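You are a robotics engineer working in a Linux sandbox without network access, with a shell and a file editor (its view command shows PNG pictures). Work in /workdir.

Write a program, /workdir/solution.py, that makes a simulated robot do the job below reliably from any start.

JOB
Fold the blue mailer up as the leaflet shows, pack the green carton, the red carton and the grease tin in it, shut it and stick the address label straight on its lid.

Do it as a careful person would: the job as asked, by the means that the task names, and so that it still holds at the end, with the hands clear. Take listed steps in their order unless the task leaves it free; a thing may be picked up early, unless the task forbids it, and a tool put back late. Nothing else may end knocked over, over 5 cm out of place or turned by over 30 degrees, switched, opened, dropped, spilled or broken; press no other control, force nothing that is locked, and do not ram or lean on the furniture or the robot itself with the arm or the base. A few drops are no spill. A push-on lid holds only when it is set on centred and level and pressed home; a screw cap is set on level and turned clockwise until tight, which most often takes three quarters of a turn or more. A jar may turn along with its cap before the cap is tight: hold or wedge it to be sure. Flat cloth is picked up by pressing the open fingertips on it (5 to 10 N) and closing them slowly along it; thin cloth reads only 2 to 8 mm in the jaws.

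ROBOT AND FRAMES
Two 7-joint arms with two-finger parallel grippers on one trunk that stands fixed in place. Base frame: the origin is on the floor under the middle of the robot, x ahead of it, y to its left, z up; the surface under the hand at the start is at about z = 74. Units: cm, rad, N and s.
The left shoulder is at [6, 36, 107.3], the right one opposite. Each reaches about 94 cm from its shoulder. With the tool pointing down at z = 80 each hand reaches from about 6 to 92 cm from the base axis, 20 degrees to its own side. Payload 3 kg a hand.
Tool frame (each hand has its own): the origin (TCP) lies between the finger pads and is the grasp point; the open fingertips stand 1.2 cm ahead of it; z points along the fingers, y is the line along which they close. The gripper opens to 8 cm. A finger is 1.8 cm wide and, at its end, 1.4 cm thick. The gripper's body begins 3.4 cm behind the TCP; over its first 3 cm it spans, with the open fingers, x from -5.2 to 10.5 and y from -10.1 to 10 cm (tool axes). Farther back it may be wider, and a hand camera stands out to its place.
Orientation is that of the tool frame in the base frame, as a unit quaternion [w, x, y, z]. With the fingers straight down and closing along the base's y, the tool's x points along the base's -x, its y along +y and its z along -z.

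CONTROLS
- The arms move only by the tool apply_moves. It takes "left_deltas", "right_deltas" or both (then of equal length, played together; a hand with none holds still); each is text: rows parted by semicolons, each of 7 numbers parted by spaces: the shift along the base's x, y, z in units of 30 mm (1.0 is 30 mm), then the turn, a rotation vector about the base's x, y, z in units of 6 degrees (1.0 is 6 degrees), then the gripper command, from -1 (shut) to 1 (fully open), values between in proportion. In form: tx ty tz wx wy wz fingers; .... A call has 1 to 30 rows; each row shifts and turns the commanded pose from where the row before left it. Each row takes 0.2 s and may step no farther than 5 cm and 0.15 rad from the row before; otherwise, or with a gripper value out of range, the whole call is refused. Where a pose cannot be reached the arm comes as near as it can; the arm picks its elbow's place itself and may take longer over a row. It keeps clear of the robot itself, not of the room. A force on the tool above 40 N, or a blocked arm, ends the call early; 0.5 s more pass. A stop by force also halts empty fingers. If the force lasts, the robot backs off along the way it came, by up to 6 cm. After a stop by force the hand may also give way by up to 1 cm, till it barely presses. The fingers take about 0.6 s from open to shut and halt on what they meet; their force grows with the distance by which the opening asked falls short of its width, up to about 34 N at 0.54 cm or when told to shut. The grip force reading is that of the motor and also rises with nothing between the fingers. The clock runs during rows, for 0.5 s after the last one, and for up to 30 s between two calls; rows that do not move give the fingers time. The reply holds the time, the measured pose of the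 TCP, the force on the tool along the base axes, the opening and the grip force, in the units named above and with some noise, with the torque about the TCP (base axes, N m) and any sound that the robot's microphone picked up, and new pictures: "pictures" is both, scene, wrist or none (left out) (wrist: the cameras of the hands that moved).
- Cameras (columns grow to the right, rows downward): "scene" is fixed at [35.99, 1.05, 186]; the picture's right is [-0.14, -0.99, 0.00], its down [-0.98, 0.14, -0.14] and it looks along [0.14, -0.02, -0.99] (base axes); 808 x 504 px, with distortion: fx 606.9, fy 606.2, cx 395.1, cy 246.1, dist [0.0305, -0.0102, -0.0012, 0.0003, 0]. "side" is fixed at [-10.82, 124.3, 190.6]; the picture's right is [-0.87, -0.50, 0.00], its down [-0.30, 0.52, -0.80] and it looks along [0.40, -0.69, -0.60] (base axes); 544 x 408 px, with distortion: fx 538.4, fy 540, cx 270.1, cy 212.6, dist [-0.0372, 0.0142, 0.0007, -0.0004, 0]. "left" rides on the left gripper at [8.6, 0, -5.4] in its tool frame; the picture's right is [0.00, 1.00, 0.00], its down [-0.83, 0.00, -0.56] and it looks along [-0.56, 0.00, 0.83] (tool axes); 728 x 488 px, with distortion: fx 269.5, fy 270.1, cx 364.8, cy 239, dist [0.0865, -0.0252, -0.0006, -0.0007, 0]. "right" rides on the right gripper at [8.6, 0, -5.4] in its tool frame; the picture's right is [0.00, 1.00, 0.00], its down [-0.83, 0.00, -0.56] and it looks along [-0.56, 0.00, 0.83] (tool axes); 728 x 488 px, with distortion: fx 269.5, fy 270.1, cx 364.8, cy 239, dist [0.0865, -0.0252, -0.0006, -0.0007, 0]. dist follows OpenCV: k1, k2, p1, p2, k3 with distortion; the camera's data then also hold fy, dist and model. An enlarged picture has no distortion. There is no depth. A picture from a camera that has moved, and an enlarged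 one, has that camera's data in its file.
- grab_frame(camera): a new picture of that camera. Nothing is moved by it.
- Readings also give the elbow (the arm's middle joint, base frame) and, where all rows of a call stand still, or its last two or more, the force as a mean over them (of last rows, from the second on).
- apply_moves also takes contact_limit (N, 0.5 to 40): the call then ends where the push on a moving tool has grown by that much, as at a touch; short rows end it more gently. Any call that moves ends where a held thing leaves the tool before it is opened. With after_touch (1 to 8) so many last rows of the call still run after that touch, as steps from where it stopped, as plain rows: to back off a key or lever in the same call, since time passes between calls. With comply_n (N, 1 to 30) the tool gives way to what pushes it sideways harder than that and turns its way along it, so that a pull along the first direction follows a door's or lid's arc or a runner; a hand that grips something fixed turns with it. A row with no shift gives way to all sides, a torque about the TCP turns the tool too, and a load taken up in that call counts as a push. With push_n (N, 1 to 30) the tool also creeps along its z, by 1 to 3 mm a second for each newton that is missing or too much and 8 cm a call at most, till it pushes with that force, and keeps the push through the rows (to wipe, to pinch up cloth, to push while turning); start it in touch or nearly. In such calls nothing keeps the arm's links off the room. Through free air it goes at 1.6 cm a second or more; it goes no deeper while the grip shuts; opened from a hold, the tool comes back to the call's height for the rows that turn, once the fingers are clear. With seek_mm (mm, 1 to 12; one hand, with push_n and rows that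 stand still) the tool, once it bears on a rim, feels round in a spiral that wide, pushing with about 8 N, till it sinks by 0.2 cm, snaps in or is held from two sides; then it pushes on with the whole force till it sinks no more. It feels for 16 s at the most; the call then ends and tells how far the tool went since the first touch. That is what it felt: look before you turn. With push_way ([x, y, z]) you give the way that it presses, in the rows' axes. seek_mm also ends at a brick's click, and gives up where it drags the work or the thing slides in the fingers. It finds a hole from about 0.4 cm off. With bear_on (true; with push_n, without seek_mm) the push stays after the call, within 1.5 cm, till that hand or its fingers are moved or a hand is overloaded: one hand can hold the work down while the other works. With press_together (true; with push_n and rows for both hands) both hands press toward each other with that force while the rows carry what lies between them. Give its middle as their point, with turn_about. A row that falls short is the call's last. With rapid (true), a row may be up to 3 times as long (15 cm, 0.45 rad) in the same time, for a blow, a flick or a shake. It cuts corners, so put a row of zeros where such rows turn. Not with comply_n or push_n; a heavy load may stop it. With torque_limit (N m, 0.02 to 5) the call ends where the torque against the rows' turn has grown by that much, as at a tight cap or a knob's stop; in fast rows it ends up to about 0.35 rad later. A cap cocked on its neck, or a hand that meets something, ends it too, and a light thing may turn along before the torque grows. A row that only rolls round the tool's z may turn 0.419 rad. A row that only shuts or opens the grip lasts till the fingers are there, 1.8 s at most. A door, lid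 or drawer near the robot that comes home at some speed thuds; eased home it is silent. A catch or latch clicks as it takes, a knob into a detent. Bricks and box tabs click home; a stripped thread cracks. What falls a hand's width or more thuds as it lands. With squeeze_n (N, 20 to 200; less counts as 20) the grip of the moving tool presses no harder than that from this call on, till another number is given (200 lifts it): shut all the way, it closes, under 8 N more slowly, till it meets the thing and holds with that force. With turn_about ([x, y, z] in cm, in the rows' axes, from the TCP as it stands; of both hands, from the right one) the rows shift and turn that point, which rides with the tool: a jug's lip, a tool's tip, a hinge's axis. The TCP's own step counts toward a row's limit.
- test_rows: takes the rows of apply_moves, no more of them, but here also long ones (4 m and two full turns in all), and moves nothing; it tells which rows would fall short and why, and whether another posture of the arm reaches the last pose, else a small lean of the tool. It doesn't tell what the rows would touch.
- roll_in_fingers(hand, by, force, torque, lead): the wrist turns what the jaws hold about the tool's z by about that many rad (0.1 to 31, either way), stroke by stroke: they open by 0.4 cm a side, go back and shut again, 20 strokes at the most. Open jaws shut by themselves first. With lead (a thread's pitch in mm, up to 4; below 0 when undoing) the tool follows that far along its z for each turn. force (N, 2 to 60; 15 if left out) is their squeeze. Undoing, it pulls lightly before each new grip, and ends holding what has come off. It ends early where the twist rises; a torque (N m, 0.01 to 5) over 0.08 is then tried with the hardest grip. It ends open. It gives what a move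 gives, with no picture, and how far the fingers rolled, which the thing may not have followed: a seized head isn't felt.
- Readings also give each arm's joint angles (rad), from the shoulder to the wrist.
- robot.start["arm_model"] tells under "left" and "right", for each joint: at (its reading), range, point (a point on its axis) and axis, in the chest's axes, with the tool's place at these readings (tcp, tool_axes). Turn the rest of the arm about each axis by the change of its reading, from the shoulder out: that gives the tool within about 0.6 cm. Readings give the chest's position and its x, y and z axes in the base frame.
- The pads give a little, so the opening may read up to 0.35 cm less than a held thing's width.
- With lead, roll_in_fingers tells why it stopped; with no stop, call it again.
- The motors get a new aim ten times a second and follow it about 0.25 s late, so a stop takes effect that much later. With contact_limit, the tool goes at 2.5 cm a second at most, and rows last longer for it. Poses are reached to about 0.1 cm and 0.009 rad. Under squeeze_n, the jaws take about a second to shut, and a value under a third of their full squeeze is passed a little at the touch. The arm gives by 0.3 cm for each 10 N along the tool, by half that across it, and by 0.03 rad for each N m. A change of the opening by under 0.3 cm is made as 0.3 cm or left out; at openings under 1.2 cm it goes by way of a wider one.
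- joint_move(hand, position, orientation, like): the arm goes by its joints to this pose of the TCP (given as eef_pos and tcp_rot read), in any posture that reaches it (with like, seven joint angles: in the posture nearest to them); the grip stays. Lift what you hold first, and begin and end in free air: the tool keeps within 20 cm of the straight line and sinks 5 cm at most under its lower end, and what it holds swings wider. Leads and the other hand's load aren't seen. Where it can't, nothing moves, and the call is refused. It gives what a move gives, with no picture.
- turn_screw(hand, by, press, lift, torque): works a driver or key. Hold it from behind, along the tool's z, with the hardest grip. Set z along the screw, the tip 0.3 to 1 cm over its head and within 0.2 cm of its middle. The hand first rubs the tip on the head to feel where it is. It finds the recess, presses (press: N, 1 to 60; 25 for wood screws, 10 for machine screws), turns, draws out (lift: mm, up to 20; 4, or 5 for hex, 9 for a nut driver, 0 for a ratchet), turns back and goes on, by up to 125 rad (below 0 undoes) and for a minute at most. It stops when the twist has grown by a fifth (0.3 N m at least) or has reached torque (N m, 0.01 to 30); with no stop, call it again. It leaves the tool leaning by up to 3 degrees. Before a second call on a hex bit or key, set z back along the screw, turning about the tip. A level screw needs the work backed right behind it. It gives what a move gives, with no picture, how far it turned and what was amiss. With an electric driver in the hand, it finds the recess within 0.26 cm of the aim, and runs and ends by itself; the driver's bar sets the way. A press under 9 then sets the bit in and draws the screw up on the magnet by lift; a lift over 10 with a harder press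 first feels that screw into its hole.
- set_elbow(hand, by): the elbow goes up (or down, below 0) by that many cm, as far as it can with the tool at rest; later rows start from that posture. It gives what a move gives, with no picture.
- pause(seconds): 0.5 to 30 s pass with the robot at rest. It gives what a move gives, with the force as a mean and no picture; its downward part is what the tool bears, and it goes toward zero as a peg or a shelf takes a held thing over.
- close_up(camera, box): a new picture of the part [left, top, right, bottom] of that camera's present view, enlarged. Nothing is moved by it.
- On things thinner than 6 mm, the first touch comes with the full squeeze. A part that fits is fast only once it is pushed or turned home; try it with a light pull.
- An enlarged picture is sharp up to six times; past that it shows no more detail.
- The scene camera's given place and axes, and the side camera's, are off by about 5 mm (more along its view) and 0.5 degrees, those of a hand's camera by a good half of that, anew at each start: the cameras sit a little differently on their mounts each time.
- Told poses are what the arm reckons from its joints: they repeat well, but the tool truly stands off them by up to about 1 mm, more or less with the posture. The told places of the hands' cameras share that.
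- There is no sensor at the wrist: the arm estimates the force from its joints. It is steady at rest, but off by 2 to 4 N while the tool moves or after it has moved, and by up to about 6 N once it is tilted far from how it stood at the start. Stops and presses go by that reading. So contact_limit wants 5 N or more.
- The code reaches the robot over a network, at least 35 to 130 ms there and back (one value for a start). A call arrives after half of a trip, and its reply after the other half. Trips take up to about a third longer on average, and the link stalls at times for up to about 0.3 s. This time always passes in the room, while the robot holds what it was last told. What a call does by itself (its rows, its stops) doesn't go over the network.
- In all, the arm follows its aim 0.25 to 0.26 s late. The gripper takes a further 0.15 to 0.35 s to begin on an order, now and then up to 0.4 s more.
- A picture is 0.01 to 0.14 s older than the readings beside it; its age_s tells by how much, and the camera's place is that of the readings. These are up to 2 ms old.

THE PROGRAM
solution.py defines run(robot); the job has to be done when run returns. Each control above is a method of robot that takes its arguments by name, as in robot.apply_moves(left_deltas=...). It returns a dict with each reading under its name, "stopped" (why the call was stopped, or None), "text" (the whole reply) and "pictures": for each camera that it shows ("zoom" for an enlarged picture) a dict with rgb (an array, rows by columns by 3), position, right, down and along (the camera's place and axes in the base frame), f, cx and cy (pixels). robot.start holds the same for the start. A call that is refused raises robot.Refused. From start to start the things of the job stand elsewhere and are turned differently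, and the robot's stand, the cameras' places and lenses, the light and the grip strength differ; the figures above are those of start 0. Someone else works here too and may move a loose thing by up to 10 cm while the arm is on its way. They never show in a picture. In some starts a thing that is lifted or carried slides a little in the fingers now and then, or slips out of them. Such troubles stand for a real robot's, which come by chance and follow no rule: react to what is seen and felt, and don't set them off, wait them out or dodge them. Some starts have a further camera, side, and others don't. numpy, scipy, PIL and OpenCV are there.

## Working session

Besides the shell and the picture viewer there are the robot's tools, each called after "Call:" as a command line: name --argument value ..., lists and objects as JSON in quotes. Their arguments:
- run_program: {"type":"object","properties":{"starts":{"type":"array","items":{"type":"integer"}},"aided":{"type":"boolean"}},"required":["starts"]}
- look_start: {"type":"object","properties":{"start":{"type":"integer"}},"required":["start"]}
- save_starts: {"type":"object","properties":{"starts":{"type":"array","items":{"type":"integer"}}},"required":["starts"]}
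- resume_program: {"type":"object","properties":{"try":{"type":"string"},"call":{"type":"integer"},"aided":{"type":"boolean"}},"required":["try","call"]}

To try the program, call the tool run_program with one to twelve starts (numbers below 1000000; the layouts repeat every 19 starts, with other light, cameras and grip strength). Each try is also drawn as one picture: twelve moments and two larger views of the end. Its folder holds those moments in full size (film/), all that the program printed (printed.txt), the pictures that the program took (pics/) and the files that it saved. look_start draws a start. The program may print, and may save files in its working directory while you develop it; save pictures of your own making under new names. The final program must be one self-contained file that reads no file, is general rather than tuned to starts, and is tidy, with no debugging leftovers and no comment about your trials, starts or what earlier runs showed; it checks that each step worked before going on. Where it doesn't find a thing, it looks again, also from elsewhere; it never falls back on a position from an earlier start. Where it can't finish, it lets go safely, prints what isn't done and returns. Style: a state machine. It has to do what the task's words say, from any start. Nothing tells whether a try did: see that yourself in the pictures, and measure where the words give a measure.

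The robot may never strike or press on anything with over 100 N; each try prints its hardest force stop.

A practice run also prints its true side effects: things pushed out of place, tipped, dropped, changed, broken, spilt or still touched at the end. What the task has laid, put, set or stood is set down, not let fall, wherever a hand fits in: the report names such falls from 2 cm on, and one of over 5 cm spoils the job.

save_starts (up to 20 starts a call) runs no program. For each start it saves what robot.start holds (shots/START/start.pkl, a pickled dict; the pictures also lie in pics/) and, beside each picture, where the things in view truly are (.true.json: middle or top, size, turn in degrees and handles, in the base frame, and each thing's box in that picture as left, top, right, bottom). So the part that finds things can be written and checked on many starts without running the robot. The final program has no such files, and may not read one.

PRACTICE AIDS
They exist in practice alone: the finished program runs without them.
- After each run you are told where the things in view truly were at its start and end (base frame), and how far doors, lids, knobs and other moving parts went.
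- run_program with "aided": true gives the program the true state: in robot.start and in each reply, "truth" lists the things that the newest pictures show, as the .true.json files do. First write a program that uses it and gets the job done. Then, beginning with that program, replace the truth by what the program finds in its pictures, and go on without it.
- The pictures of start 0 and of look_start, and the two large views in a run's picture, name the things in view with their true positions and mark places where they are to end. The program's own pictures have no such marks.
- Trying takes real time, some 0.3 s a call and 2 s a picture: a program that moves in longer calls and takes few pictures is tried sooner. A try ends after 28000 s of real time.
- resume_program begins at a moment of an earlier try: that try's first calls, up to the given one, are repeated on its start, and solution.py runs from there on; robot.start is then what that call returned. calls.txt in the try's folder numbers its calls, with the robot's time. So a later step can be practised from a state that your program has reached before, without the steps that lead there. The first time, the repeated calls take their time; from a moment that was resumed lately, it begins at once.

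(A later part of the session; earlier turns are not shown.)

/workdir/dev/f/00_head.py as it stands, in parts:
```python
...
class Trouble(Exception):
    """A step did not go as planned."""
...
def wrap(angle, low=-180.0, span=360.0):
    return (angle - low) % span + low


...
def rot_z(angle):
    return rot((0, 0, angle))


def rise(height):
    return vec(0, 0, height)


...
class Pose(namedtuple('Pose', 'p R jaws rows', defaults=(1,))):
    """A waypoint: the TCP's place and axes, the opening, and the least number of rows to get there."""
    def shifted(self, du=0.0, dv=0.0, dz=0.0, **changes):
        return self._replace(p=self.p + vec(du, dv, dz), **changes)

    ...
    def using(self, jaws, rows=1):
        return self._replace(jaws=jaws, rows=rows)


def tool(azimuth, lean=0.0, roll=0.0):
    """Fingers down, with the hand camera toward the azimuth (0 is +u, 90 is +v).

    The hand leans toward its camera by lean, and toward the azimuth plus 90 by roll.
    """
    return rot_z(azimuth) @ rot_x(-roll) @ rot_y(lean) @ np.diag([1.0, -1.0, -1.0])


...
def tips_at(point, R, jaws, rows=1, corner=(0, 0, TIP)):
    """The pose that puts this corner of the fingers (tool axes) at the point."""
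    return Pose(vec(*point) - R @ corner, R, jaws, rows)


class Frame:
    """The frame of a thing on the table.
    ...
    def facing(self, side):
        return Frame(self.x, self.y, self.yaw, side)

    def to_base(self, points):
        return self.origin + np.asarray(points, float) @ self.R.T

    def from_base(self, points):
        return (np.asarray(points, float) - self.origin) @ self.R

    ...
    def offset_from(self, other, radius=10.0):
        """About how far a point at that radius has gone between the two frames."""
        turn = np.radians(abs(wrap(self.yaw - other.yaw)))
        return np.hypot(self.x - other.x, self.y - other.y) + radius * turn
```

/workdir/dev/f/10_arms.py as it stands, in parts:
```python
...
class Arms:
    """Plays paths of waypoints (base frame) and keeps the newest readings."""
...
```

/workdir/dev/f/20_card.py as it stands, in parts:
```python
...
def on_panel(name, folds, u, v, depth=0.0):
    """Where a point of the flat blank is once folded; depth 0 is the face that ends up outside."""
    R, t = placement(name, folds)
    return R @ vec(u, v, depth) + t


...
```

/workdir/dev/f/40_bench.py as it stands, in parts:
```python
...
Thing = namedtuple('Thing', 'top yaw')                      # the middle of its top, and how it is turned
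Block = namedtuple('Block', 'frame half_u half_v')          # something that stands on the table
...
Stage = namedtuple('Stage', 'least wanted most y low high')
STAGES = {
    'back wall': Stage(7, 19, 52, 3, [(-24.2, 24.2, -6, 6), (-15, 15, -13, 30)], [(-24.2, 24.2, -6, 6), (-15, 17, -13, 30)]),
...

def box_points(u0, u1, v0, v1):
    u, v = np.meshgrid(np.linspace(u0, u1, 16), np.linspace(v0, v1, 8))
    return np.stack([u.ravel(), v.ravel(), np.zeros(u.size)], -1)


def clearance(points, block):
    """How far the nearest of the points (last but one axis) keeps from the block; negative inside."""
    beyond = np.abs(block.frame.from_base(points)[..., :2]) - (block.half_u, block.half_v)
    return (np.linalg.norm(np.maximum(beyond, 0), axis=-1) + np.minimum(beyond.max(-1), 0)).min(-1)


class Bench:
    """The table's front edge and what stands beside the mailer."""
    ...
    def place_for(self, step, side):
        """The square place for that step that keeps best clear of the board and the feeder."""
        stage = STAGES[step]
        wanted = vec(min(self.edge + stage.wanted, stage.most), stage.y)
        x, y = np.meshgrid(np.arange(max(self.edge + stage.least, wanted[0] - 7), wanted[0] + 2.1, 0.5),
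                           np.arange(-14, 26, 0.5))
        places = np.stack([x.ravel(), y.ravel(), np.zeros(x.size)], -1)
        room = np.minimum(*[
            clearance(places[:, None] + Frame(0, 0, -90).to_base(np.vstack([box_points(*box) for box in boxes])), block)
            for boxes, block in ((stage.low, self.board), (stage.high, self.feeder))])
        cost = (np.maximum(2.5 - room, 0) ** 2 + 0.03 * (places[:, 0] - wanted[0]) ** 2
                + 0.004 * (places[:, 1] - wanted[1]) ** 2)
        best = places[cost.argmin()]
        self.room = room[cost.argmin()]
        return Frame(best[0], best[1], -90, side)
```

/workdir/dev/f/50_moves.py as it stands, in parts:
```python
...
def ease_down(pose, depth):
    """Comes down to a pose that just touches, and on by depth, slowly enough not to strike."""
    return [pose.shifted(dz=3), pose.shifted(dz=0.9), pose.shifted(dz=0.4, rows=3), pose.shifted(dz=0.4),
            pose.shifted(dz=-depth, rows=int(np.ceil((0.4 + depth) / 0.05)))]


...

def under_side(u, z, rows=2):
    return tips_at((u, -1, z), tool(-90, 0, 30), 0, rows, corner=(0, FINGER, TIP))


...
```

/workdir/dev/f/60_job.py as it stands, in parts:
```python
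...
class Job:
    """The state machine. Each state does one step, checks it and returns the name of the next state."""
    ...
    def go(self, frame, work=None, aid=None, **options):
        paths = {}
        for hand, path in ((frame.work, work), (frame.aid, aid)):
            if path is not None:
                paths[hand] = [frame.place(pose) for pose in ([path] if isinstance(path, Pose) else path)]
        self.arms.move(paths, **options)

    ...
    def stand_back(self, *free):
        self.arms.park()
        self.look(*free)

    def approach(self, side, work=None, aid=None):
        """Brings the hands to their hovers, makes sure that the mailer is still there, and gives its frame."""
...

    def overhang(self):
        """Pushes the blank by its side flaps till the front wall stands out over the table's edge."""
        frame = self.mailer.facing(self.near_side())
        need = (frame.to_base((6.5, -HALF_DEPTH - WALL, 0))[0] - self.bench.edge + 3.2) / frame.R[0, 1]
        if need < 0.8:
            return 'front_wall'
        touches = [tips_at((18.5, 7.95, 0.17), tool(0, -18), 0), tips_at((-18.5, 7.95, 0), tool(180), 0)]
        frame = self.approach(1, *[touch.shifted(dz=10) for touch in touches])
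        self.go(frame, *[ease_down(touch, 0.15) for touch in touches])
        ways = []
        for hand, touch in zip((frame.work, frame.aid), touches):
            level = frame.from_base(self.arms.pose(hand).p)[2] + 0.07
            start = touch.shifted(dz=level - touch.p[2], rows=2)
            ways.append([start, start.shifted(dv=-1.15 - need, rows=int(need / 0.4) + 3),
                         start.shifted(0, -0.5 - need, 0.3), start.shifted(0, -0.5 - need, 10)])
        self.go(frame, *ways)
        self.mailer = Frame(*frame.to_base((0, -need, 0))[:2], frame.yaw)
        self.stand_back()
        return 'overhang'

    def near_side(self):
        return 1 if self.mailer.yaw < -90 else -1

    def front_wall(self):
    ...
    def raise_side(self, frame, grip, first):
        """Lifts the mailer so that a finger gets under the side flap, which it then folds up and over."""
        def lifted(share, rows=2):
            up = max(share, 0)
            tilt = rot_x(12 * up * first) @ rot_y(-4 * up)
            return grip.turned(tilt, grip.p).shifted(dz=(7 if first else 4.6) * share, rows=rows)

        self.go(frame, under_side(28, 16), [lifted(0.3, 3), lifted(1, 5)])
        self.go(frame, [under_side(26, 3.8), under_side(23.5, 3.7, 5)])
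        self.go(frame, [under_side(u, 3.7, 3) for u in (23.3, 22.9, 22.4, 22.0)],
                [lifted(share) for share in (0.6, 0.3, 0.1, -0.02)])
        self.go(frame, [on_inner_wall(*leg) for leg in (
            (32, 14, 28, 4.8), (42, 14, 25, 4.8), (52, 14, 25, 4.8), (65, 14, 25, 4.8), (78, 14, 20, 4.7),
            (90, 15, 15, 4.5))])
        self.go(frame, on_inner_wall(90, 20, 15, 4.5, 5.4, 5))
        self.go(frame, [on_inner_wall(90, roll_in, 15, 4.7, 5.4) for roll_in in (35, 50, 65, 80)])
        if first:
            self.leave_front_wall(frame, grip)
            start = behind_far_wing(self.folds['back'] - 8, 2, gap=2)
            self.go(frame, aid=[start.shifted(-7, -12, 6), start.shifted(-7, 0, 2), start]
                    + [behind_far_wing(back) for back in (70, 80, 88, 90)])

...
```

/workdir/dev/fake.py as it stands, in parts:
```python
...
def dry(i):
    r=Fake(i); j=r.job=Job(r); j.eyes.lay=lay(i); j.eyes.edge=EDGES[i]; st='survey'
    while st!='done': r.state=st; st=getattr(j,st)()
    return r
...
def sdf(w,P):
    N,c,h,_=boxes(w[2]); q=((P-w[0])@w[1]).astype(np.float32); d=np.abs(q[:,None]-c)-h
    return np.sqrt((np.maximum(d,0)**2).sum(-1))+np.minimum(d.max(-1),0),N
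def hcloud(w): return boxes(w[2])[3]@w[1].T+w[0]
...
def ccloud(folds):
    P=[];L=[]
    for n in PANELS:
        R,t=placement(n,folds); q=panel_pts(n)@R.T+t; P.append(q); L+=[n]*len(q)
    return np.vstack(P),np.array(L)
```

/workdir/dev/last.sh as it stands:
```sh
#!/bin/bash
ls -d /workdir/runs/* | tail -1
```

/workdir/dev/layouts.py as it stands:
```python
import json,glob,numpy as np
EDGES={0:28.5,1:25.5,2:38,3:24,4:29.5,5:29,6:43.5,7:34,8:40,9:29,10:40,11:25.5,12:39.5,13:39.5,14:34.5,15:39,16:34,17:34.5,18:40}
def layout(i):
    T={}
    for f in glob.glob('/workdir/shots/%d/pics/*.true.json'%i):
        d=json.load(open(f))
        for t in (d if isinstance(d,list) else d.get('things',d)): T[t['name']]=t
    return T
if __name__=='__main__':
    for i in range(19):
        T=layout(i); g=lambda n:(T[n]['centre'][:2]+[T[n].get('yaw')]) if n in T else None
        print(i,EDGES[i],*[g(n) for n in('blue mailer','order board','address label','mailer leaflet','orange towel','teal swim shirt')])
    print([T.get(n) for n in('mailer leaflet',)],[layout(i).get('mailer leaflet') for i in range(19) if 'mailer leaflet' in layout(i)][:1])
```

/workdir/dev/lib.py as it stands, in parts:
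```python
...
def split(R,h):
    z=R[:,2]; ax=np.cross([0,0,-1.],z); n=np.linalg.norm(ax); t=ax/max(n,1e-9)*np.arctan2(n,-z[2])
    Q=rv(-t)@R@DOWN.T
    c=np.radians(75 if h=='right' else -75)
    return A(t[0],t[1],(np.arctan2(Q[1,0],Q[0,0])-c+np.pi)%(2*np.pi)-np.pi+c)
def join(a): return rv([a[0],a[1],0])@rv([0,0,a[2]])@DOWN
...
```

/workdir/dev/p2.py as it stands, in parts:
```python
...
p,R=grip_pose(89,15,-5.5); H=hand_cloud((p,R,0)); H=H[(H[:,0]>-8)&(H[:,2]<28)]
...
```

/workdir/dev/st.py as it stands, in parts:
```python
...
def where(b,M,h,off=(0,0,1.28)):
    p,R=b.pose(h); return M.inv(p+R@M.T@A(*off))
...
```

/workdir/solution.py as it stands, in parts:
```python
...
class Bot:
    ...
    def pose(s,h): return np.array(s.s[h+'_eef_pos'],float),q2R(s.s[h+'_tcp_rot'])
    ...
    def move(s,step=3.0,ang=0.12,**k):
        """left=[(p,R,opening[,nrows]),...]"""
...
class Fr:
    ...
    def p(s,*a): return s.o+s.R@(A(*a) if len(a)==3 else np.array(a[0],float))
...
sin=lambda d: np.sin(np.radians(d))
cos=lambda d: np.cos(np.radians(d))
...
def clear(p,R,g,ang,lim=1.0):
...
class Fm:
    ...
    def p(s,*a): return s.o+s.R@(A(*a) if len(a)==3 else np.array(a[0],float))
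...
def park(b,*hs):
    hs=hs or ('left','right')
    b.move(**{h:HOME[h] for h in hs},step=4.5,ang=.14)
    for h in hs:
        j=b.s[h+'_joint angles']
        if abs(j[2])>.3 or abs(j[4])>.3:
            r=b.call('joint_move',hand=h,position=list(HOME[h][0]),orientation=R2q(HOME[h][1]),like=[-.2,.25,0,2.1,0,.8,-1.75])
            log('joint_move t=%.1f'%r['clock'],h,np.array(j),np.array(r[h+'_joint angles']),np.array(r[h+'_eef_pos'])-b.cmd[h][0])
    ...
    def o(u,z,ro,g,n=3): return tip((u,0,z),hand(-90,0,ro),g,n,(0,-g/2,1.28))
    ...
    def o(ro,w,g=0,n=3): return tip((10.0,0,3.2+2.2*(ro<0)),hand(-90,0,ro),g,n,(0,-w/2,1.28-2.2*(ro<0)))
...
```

```bash
cd /workdir/dev; python3 - <<'E'
s=open('f/50_moves.py').read()
s=s.replace("""def under_side(u, z, rows=2):
    return tips_at((u, -1, z), tool(-90, 0, 30), 0, rows, corner=(0, FINGER, TIP))""","""def under_side(u, rows=2):
    return tips_at((u, -1, 4.35), tool(-90, 0, 28), 0, rows, corner=(0, FINGER, TIP))""")
open('f/50_moves.py','w').write(s)
s=open('f/60_job.py').read()
s=s.replace("under_side(28, 16),","under_side(28).shifted(dz=12),").replace("[under_side(26, 3.8), under_side(23.5, 3.7, 5)]","[under_side(26), under_side(23.5, 5)]").replace("under_side(u, 3.7, 3)","under_side(u, 3)")
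open('f/60_job.py','w').write(s)
s=open('f/40_bench.py').read()
a=s.index("STAGES = {"); b=s.index("def box_points")
s=s[:a]+"""FLAT_BLANK = [(-24.2, 24.2, -6, 6), (-15, 17, -6, 30)]
STAGES = {
    'back wall': Stage(7, 19, 52, 3, FLAT_BLANK, FLAT_BLANK),
    'left wall': Stage(13, 30, 60, 3, [(-26, 0, -6, 21), (-29, 0, -3, 1)], [(0, 24.2, -6, 6)]),
    'right wall': Stage(13, 30, 60, 10, [(-10, 0, -6, 6)], [(0, 34, -11, 17), (0, 25, 0, 24), (0, 40, -3, 2)]),
    'packing': Stage(13, 28, 58, 0, [(-20, 0, -6, 6)], [(0, 16, -20, 10)]),
}


"""+s[b:]
open('f/40_bench.py','w').write(s)
E
cat > k4.py <<'E'
exec(open('/workdir/dev/fake.py').read())
def d3(P,F,hu,hv,h):
    q=F.from_base(P); d=np.stack([np.abs(q[:,0])-hu,np.abs(q[:,1])-hv,q[:,2]-h],-1)
    return (np.linalg.norm(np.maximum(d,0),axis=1)+np.minimum(d.max(1),0)).min()
pf=Bench.place_for
def place(s,step,side):
    F=pf(s,step,side); PL[step]='(%.0f,%.0f|%.1f)'%(F.x,F.y,s.room); return F
Bench.place_for=place
for i in map(int,sys.argv[1:]) if sys.argv[1:] else range(19):
    PL={}; r=dry(i); T,M0,B,L,F=r.job.eyes.lay; best={}; prev=None
    def note(k,d):
        if d<1.2: best[k]=min(best.get(k,9),d)
    for n,grp in itertools.groupby(r.rec,lambda x:x[0]):
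        grp=list(grp); g0=grp[0]
        if g0[4] is None: continue
        k=g0[1].split(':')[0]+'@'+g0[6][:4]+(str(g0[7]) if g0[6]=='side_wall' else '')
        P=ccloud(g0[5])[0]; P=P[P[:,2]<8][::2]; P=g0[4].facing(1).to_base(P)
        for g in grp[::2]+grp[-1:]:
            for h in g[2]:
                C=hcloud(g[3][h])
                if 'pick' not in k: note(k+' hand-goods',d3(C,B,4.3,10.5,2.4))
                else: note(k+' hand-box',sdf(g[3][h],g0[4].facing(1).to_base(ccloud(g0[5])[0][::3]))[0].min())
                if 'take_label' not in k: note(k+' hand-feeder',d3(C,F,6,5.9,7.6))
                note(k+' hand-stand',max(C[C[:,2]<72,0].min()-17.5,0) if (C[:,2]<72).any() else 9)
            if k.startswith('carry') or (k.startswith('overhang') and len(grp)>20 and grp[0][3]['left'][0][2]<76):
                h=g[2][0]
                if prev is None or prev[0]!=k: prev=(k,g0[3][h],P)
                Q=(prev[2]-prev[1][0])@prev[1][1]@g[3][h][1].T+g[3][h][0]; Q[:,2]=np.where(prev[2][:,2]<75,74.1,Q[:,2])
                note(k+' card-board',d3(Q,B,6,12.5,.8)+(.7 if 0 else 0)); note(k+' card-goods',d3(Q,B,4.3,10.5,2.4)); note(k+' card-feeder',d3(Q,F,6,5.9,7.6))
    print(i,EDGES[i],*PL.values(),'; '.join('%s %.1f'%kv for kv in best.items()))
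E
python3 k4.py
```

```text
0 28.5 (48,3|3.4) (58,-2|2.5) (58,13|2.7) (56,0|8.9) raise_side@side-1 hand-goods 0.6
1 25.5 (44,-4|2.8) (56,-8|2.7) (56,10|4.0) (54,0|3.9) overhang@over card-board -0.6; overhang@over card-goods 1.1; carry@squa card-board -0.5; carry@squa card-goods 1.2; carry@side-1 card-feeder 0.8
2 38 (52,-6|2.8) (60,-10|2.3) (60,8|2.4) (58,-2|2.6) raise_side@side-1 hand-goods 0.6
3 24 (43,3|3.6) (54,3|3.0) (54,17|2.7) (52,0|8.7) carry@squa card-board 0.1; raise_side@side-1 hand-goods 0.6
4 29.5 (48,-2|2.4) (60,-6|2.7) (60,10|3.8) (58,0|4.7) raise_side@side-1 hand-goods 0.6
5 29 (48,3|2.9) (59,3|3.0) (59,18|2.6) (57,0|8.2) raise_side@side-1 hand-goods 0.6
6 43.5 (52,3|4.2) (60,9|2.7) (58,20|2.4) (58,0|2.6) carry@squa card-board 1.0
7 34 (52,6|2.6) (60,6|2.4) (62,18|2.4) (58,0|4.9) raise_side@side-1 hand-goods 0.6
8 40 (52,3|4.8) (59,2|2.1) (58,14|2.4) (58,0|7.5) overhang@over card-board 1.1; carry@squa card-board 1.0; raise_side@side-1 hand-goods 0.6
9 29 (48,2|2.3) (61,-1|1.3) (59,16|2.7) (57,0|8.8) overhang@over card-board -0.7; overhang@over card-goods 0.4; carry@squa card-board -0.7; carry@squa card-goods 0.6; raise_side@side-1 hand-goods 0.6
10 40 (52,-2|2.5) (62,-6|1.2) (60,11|2.5) (58,0|4.2) overhang@over card-board 0.5; carry@squa card-board 0.6; raise_side@side-1 hand-goods 0.6
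11 25.5 (44,1|2.7) (58,-1|2.1) (56,14|2.6) (54,0|7.7) carry@squa card-board 0.8
12 39.5 (52,-8|2.5) (62,-10|2.0) (60,8|2.6) (58,-3|2.9) overhang@over card-board -0.7; overhang@over card-goods 1.0; carry@squa card-board -0.7; carry@squa card-goods 1.1; raise_side@side-1 hand-goods 0.6
13 39.5 (52,-4|2.6) (60,-10|2.4) (60,8|2.8) (58,-1|2.6) carry@squa card-board -0.2; raise_side@side-1 hand-goods 0.6
14 34.5 (50,2|2.6) (60,4|2.5) (60,20|2.6) (58,0|6.7) overhang@over hand-feeder 0.2
15 39 (52,-4|2.4) (54,-9|2.2) (58,9|2.7) (58,-1|2.9) overhang@over card-board 0.4; raise_side@side-1 hand-goods 0.6
16 34 (52,3|3.0) (60,-2|2.4) (60,14|2.6) (58,0|7.7) raise_side@side-1 hand-goods 0.6
17 34.5 (52,6|2.5) (62,4|1.7) (61,19|2.4) (58,0|4.2) carry@side-1 card-feeder 1.0; raise_side@side-1 hand-goods 0.6
18 40 (52,-5|2.4) (60,-10|2.5) (60,9|2.4) (58,-1|2.5) raise_side@side-1 hand-goods 0.6
```

```bash
cd /workdir/dev; python3 - <<'E'
s=open('f/60_job.py').read()
a=s.index("    def overhang(self):"); b=s.index("    def near_side")
s=s[:a]+'''    def overhang(self):
        """Pushes the blank by its side flaps till the front wall stands out over the table's edge."""
        frame = self.mailer.facing(self.near_side())
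        need = frame.to_base((6.5, -HALF_DEPTH - WALL, 0))[0] - self.bench.edge + 3.2
        if need < 0.8:
            return 'front_wall'
        touches = [tips_at((16.6, 7.95, 0.17), tool(0, -18), 0), tips_at((-16.6, 7.95, 0), tool(180), 0)]
        frame = self.approach(1, *[touch.shifted(dz=10) for touch in touches])
        du, dv = self.bench.push_for(frame, need)
        self.go(frame, *[ease_down(touch, 0.15) for touch in touches])
        ways = []
        for hand, touch in zip((frame.work, frame.aid), touches):
            level = frame.from_base(self.arms.pose(hand).p)[2] + 0.07
            start = touch.shifted(0, 0, level - touch.p[2], rows=2)
            end = start.shifted(du, dv - 0.7)
            ways.append([start, start.shifted(dv=-0.7), end.using(0, int(need / 0.35) + 3),
                         end.shifted(0, 0.6, 0.3), end.shifted(0, 0.6, 10)])
        self.go(frame, *ways)
        self.mailer = Frame(*frame.to_base((du, dv, 0))[:2], frame.yaw)
        self.stand_back()
        return 'overhang'

'''+s[b:]
open('f/60_job.py','w').write(s)
s=open('f/40_bench.py').read()
a=s.index("        room = np.minimum(*[")
s=s[:a]+'''        cost = (self.crowding(places, -90, stage.low, stage.high) + 0.03 * (places[:, 0] - wanted[0]) ** 2
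                + 0.004 * (places[:, 1] - wanted[1]) ** 2)
        return Frame(*places[cost.argmin(), :2], -90, side)

    def push_for(self, frame, need):
        """The shift in u and v that brings the flat blank so much nearer to the edge, clear of the rest."""
        slants = np.linspace(-0.6, 0.6, 13)
        shifts = np.stack([slants, -np.ones(13), np.zeros(13)], -1)
        shifts *= need / -(shifts @ frame.R[0])[:, None]
        cost = self.crowding(frame.to_base(shifts), frame.yaw, FLAT_BLANK, FLAT_BLANK) + 2 * slants ** 2
        return shifts[cost.argmin(), :2]

    def crowding(self, places, yaw, low, high):
        """For each place, a cost that grows as the boxes come nearer to the board or the feeder."""
        cost = 0
        for boxes, block in ((low, self.board), (high, self.feeder)):
            points = np.vstack([box_points(*box) for box in boxes]) @ rot_z(yaw).T
            cost = cost + np.maximum(2.5 - clearance(places[:, None] + points, block), 0) ** 2
        return cost


'''
open('f/40_bench.py','w').write(s)
s=open('k4.py').read().replace("'(%.0f,%.0f|%.1f)'%(F.x,F.y,s.room)","'(%.0f,%.0f)'%(F.x,F.y)").replace("if 'pick' not in k: note(k+' hand-goods',d3(C,B,4.3,10.5,2.4))","if 'pick' not in k: note(k+' hand-goods',d3(C,B,4.3,10.5,2.4)+.7*('raise' in k))")
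open('k4.py','w').write(s)
E
python3 k4.py
cat > f/30_eyes.py <<'E'
# ---------------------------------------------------------------- seeing

class View:
    """A picture with its camera. The correction is the mount's error: a shift and a turn in the camera's axes."""

    def __init__(self, picture, camera):
        self.camera, self.rgb = camera, picture['rgb']
        self.told_position = vec(*picture['position'])
        self.told_axes = np.array([picture['right'], picture['down'], picture['along']], float)
        self.focal = vec(picture['f'], picture.get('fy', picture['f']))
        self.centre = vec(picture['cx'], picture['cy'])
        self.dist = vec(*picture['dist']) if picture.get('dist') is not None else np.zeros(5)
        self.correct(np.zeros(6))

    def correct(self, correction):
        self.position = self.told_position + correction[:3] @ self.told_axes
        self.axes = rot(correction[3:]) @ self.told_axes
        return self

    def project(self, points):
        """Pixels of points in the base frame; far outside the picture for those behind the camera."""
        seen = (np.asarray(points, float) - self.position) @ self.axes.T
        flat = seen[..., :2] / np.maximum(seen[..., 2:], 1e-3)
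        x, y = flat[..., 0], flat[..., 1]
        k1, k2, p1, p2, k3 = self.dist
        r2 = x * x + y * y
        gain = 1 + r2 * (k1 + r2 * (k2 + r2 * k3))
        bent = np.stack([x * gain + 2 * p1 * x * y + p2 * (r2 + 2 * x * x),
                         y * gain + p1 * (r2 + 2 * y * y) + 2 * p2 * x * y], -1)
        return np.where(r2[..., None] < 2.6, self.centre + self.focal * bent, -1e4)


class Eyes:
    def __init__(self, arms):
        self.arms = arms
        self.corrections = {camera: np.zeros(6) for camera in ('scene',) + HANDS}
        self.overhead = View(arms.now['pictures']['scene'], 'scene')

    def view(self, camera):
        picture = self.arms.call('grab_frame', camera=camera)['pictures'][camera]
        return View(picture, camera).correct(self.corrections[camera])

    def close_view(self, point, radius):
        """An enlarged picture from the scene camera round that point."""
        height, width = self.overhead.rgb.shape[:2]
        x, y = self.overhead.project(point)
        size = self.overhead.focal[0] * radius / np.linalg.norm(point - self.overhead.position)
        box = np.clip([x - 1.3 * size, y - size, x + 1.3 * size, y + size], 0, [width, height] * 2)
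        picture = self.arms.call('close_up', camera='scene', box=[int(edge) for edge in box])['pictures']['zoom']
        return View(picture, 'scene').correct(self.corrections['scene'])

    def views_of(self, frame, folds):
        flat = min(folds['left outer'], folds['right outer']) < 45
        centre = frame.to_base((0, 6 if folds['back'] < 45 else 2, 5))
        return [self.close_view(centre, 27 if flat else 18)] + [self.view(hand) for hand in HANDS]


E
cat > f/90_dev.py <<'E'


# ================= dev only
import sys, json, time, traceback
np.set_printoptions(precision=2, suppress=True, linewidth=200)
LOG = open('log.txt', 'w')
REC = open('looks.jsonl', 'w')
def log(*a):
    print(*a, file=LOG); LOG.flush()
def where():
    f = sys._getframe(); n = []
    while f:
        if f.f_code.co_name in Job.__dict__ and f.f_code.co_name not in ('go',): n.append('%s:%d' % (f.f_code.co_name, f.f_lineno))
        f = f.f_back
    return '<'.join(n)
TR = {}; ALL = {}; NC = [0]; PICS = []
def absorb(r):
    for t in r.get('truth') or []: TR[t['name']] = t; ALL[t['name']] = t
_call = Arms.call
def call(self, control, **k):
    try: r = _call(self, control, **k)
    except Trouble as e:
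        log('REFUSED', e); NC[0] += 1; raise
    NC[0] += 1
    if control in ('grab_frame', 'close_up'):
        absorb(r); PICS.append((NC[0], k['camera'], control == 'close_up')); return r
    hs = [h for h in HANDS if h + '_deltas' in k or k.get('hand') == h]
    ex = [l for l in r['text'].split('\n') if not l.startswith(('left_', 'right_', 'chest', 'clock', 'stopped', 'stops so far')) and 'joints allow' not in l and l.strip()]
    log('#%d t=%.0f %s' % (NC[0], r['clock'], where().split('<')[0] if control == 'apply_moves' else control),
        *['| %s e%.2f F%d,%d,%d o%.2f el%d,%d' % (h[0], np.linalg.norm(vec(*r[h + '_eef_pos']) - self.aim[h].p), *np.round(r[h + '_force']), r[h + '_opening'], *r[h + '_elbow'][:2]) for h in hs],
        (r['stopped'] or '')[:95], *[e[-150:] for e in ex])
    return r
Arms.call = call
_str = Arms.straighten
def straighten(self, hand):
    j = vec(*self.now[hand + '_joint angles']); _str(self, hand); log('   straighten', hand, j, vec(*self.now[hand + '_joint angles']))
Arms.straighten = straighten
NAMES = {'front': 'front wall', 'back': 'back wall', 'lid': 'lid', 'tuck': 'tuck flap'}
for e in END.values():
    NAMES.update({e + ' outer': e + ' outer wall', e + ' top': e + ' wall top', e + ' inner': e + ' inner wall', e + ' front ear': e + ' front ear', e + ' back ear': e + ' back ear', e + ' wing': e + ' lid wing'})
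SHORT = {n: ''.join(w[0].upper() if w in ('left', 'right', 'front', 'back') else w[0] if w != 'ear' else '' for w in n.split()) if n not in ('lid', 'tuck') else n for n in NAMES}
PIV = {'front': (0, -5.66), 'back': (0, 5.66), 'lid': (0, 12.59), 'tuck': (0, 23.53)}
for sg, e in END.items():
    PIV.update({e + ' outer': (9.83 * sg, 0), e + ' top': (16.73 * sg, 0), e + ' inner': (17.41 * sg, 0), e + ' front ear': (9.48 * sg, -9.19), e + ' back ear': (9.48 * sg, 9.19), e + ' wing': (8.7 * sg, 17.9)})
def true_state(folds):
    got = {n: TR['blue mailer ' + m]['now'] for n, m in NAMES.items() if 'blue mailer ' + m in TR}
    full = dict(folds, **got); P = []; Q = []; W = []
    m = TR.get('blue mailer')
    if m: P.append((0, 0)); Q.append(m['centre'][:2]); W.append(1)
    for n in got:
        chain = []; p = PANELS[n].parent
        while p != 'floor': chain.append(p); p = PANELS[p].parent
        w = 1 if all(c in got for c in chain) else .15
        if n in ('tuck', 'left wing', 'right wing') and w < 1: continue
        P.append(on_panel(n, full, *PIV[n], .15)[:2]); Q.append(TR['blue mailer ' + NAMES[n]]['pivot'][:2]); W.append(w)
    if not P: return None, got
    P, Q, W = np.array(P, float), np.array(Q, float), np.array(W)[:, None]
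    pm, qm = (P * W).sum(0) / W.sum(), (Q * W).sum(0) / W.sum(); a, c = (P - pm) * W, Q - qm
    s_, c_ = (a[:, 0] * c[:, 1] - a[:, 1] * c[:, 0]).sum(), (a * c).sum()
    if m: s_ += 30 * sin(m['yaw']); c_ += 30 * cos(m['yaw'])
    if 'lid' in got: ax = TR['blue mailer lid']['axis']; s_ += 60 * ax[1]; c_ += 60 * ax[0]
    yaw = np.degrees(np.arctan2(s_, c_)); o = qm - rot_z(yaw)[:2, :2] @ pm
    return Frame(o[0], o[1], yaw), got
def fr(F): return F and [round(float(v), 2) for v in (F.x, F.y, F.yaw)]
def record(kind, **k):
    REC.write(json.dumps(dict(kind=kind, where=where(), pics=list(PICS), truth=TR, **k)) + '\n'); REC.flush()
def fresh(): TR.clear(); PICS.clear()
def show(got): return ' '.join('%s=%.0f' % (SHORT[n], v) for n, v in got.items() if abs(v) > .9)
EDGES={0:28.5,1:25.5,2:38,3:24,4:29.5,5:29,6:43.5,7:34,8:40,9:29,10:40,11:25.5,12:39.5,13:39.5,14:34.5,15:39,16:34,17:34.5,18:40}
CENTRES=[(46.0,2.7),(43.3,-1),(50.7,-6.4),(35.5,7.5),(41.6,-3.1),(46.9,9.5),(56.3,16.5),(51,11.7),(56.4,8.1),(46,3.1),(56.6,-2.1),(38,4.2),(55.1,-4.8),(52.3,-2),(51.8,-2.1),(58.1,-3),(47.3,5.5),(46.3,6.4),(51.8,-6.1)]
def tframe(n): t = ALL[n]; return Frame(*t['centre'][:2], t['yaw'])
E
cat > f/91_truth.py <<'E'
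class TrueEyes(Eyes):
    def survey(self):
        absorb(self.arms.now); flat = dict.fromkeys(PANELS, 0.0); PICS.extend((0, c, False) for c in ('scene',) + HANDS)
        self.arms.park(); self.view('scene'); M, _ = true_state(flat); self.views_of(M, flat)
        self.arms.move({h: [Pose(vec(M.x + 14, M.y + 20 * s, 100), tool(0), None)] for h, s in zip(HANDS, (1, -1))}, **FAST)
        for h in HANDS: self.view(h)
        self.arms.park()
        lay = int(np.argmin([np.hypot(M.x - x, M.y - y) for x, y in CENTRES])); L = tframe('address label')
        record('survey', true=fr(M), layout=lay); log('layout', lay, fr(M))
        if 'order board' in ALL: B = tframe('order board')
        else: B = tframe('red carton')
        return M, Bench(EDGES[lay], Block(B, 6, 12.5), Block(Frame(*L.to_base((0, 4.3, 0))[:2], L.yaw), 6, 5.9))
    def find_mailer(self, frame, folds, free):
        fresh(); self.views_of(frame, folds); M, got = true_state(folds)
        record('mailer', prior=fr(frame), folds=folds, free=free, true=fr(M), got=got)
        log('      LOOK', where(), fr(M), 'd=%.2f' % (M.offset_from(frame) if M else -1), show(got))
        return M or frame, dict(folds, **{n: got[n] for n in free if n in got})
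    def find_good(self, name, frame, folds):
        fresh(); t = ALL[name]; self.close_view(vec(*t['centre']), 16); self.view('left'); t = ALL[name]
        record('good', name=name); log('      GOOD', name, t['centre'], t['yaw'], t['tilt'])
        return Thing(vec(*t['centre']) + rise(.8), 0 if name == 'grease tin' else t['yaw'])
    def find_label(self):
        fresh(); self.close_view(vec(*ALL['address label']['centre']), 10); self.view('right'); record('label')
        return tframe('address label')
    def find_held_label(self, frame):
        fresh(); self.close_view(frame.to_base((2, 2, 16)), 10); self.view('left'); self.view('right'); record('held')
        t = TR.get('address label'); log('      HELD', t and (frame.from_base(t['centre']), t['yaw'], t['tilt']))
def dev_run(robot, job, state):
    visits = Counter()
    try:
        while state != 'done' and state != STOP:
            visits[state] += 1; log('== %s' % state)
            if visits[state] > 4: raise Trouble('loop')
            state = getattr(job, state)()
        fresh(); job.eyes.views_of(job.mailer, job.folds); M, got = true_state(job.folds); t = TR.get('address label'); record('end')
        log('END', fr(M), show(got), t and (M.from_base(t['centre']), wrap(t['yaw'] - M.yaw), t['tilt']))
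    except Exception as e:
        log('FAILED', state, repr(e), traceback.format_exc()[-400:] if not isinstance(e, Trouble) else '')
        fresh(); job.eyes.views_of(job.mailer, job.folds); M, got = true_state(job.folds); log('      AT', fr(M), show(got))
        print('FAILED', state, str(e)[:80])
STOP = None
def run(robot):
    job = Job(robot); job.eyes = TrueEyes(job.arms); dev_run(robot, job, 'survey')
E
cat > mk.sh <<'E'
#!/bin/bash
cd /workdir/dev/f; cat [0-6]*.py "$@" > /workdir/solution.py; python3 -m py_compile /workdir/solution.py
E
cat > lg.sh <<'E'
#!/bin/bash
# condensed log: looks, states, unusual moves
grep -v '^#[0-9]* t=[0-9.]* [a-z_:0-9]* \(| [lr] e0\.[0-2][0-9] F-\?[0-5],-\?[0-5],-\?[0-5] o[0-9.]* el[-0-9,]* \)*$' ${1:-$(dev/last.sh)}/log.txt | cut -c1-${2:-190}
E
chmod +x mk.sh; ./mk.sh 90_dev.py 91_truth.py
```

```text
0 28.5 (48,3) (58,-2) (58,13) (56,0) 
1 25.5 (44,-4) (56,-8) (56,10) (54,0) overhang@over card-board 0.2; carry@side-1 card-feeder 0.8
2 38 (52,-6) (59,-10) (60,8) (58,-2) 
3 24 (43,3) (54,3) (54,17) (52,0) carry@squa card-board 0.8
4 29.5 (48,-2) (60,-6) (60,10) (58,0) 
5 29 (48,3) (59,3) (59,18) (57,0) 
6 43.5 (52,3) (60,9) (58,20) (58,0) 
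7 34 (52,6) (60,6) (62,18) (58,0) 
8 40 (52,3) (59,2) (58,14) (58,0) overhang@over card-board 1.1
9 29 (48,2) (61,-1) (59,16) (57,0) overhang@over card-board 0.6
10 40 (52,-2) (62,-6) (60,11) (58,0) 
11 25.5 (44,1) (58,-1) (56,14) (54,0) 
12 39.5 (52,-8) (62,-10) (60,8) (58,-3) overhang@over card-board 0.2
13 39.5 (52,-4) (60,-10) (60,8) (58,-1) carry@squa card-board 0.9
14 34.5 (50,2) (60,4) (60,20) (58,0) 
15 39 (52,-4) (54,-10) (58,9) (58,-1) overhang@over card-board 0.4
16 34 (52,3) (60,-2) (60,14) (58,0) 
17 34.5 (52,6) (62,4) (61,19) (58,0) carry@side-1 card-feeder 1.0
18 40 (52,-5) (60,-10) (60,9) (58,-1) 
```

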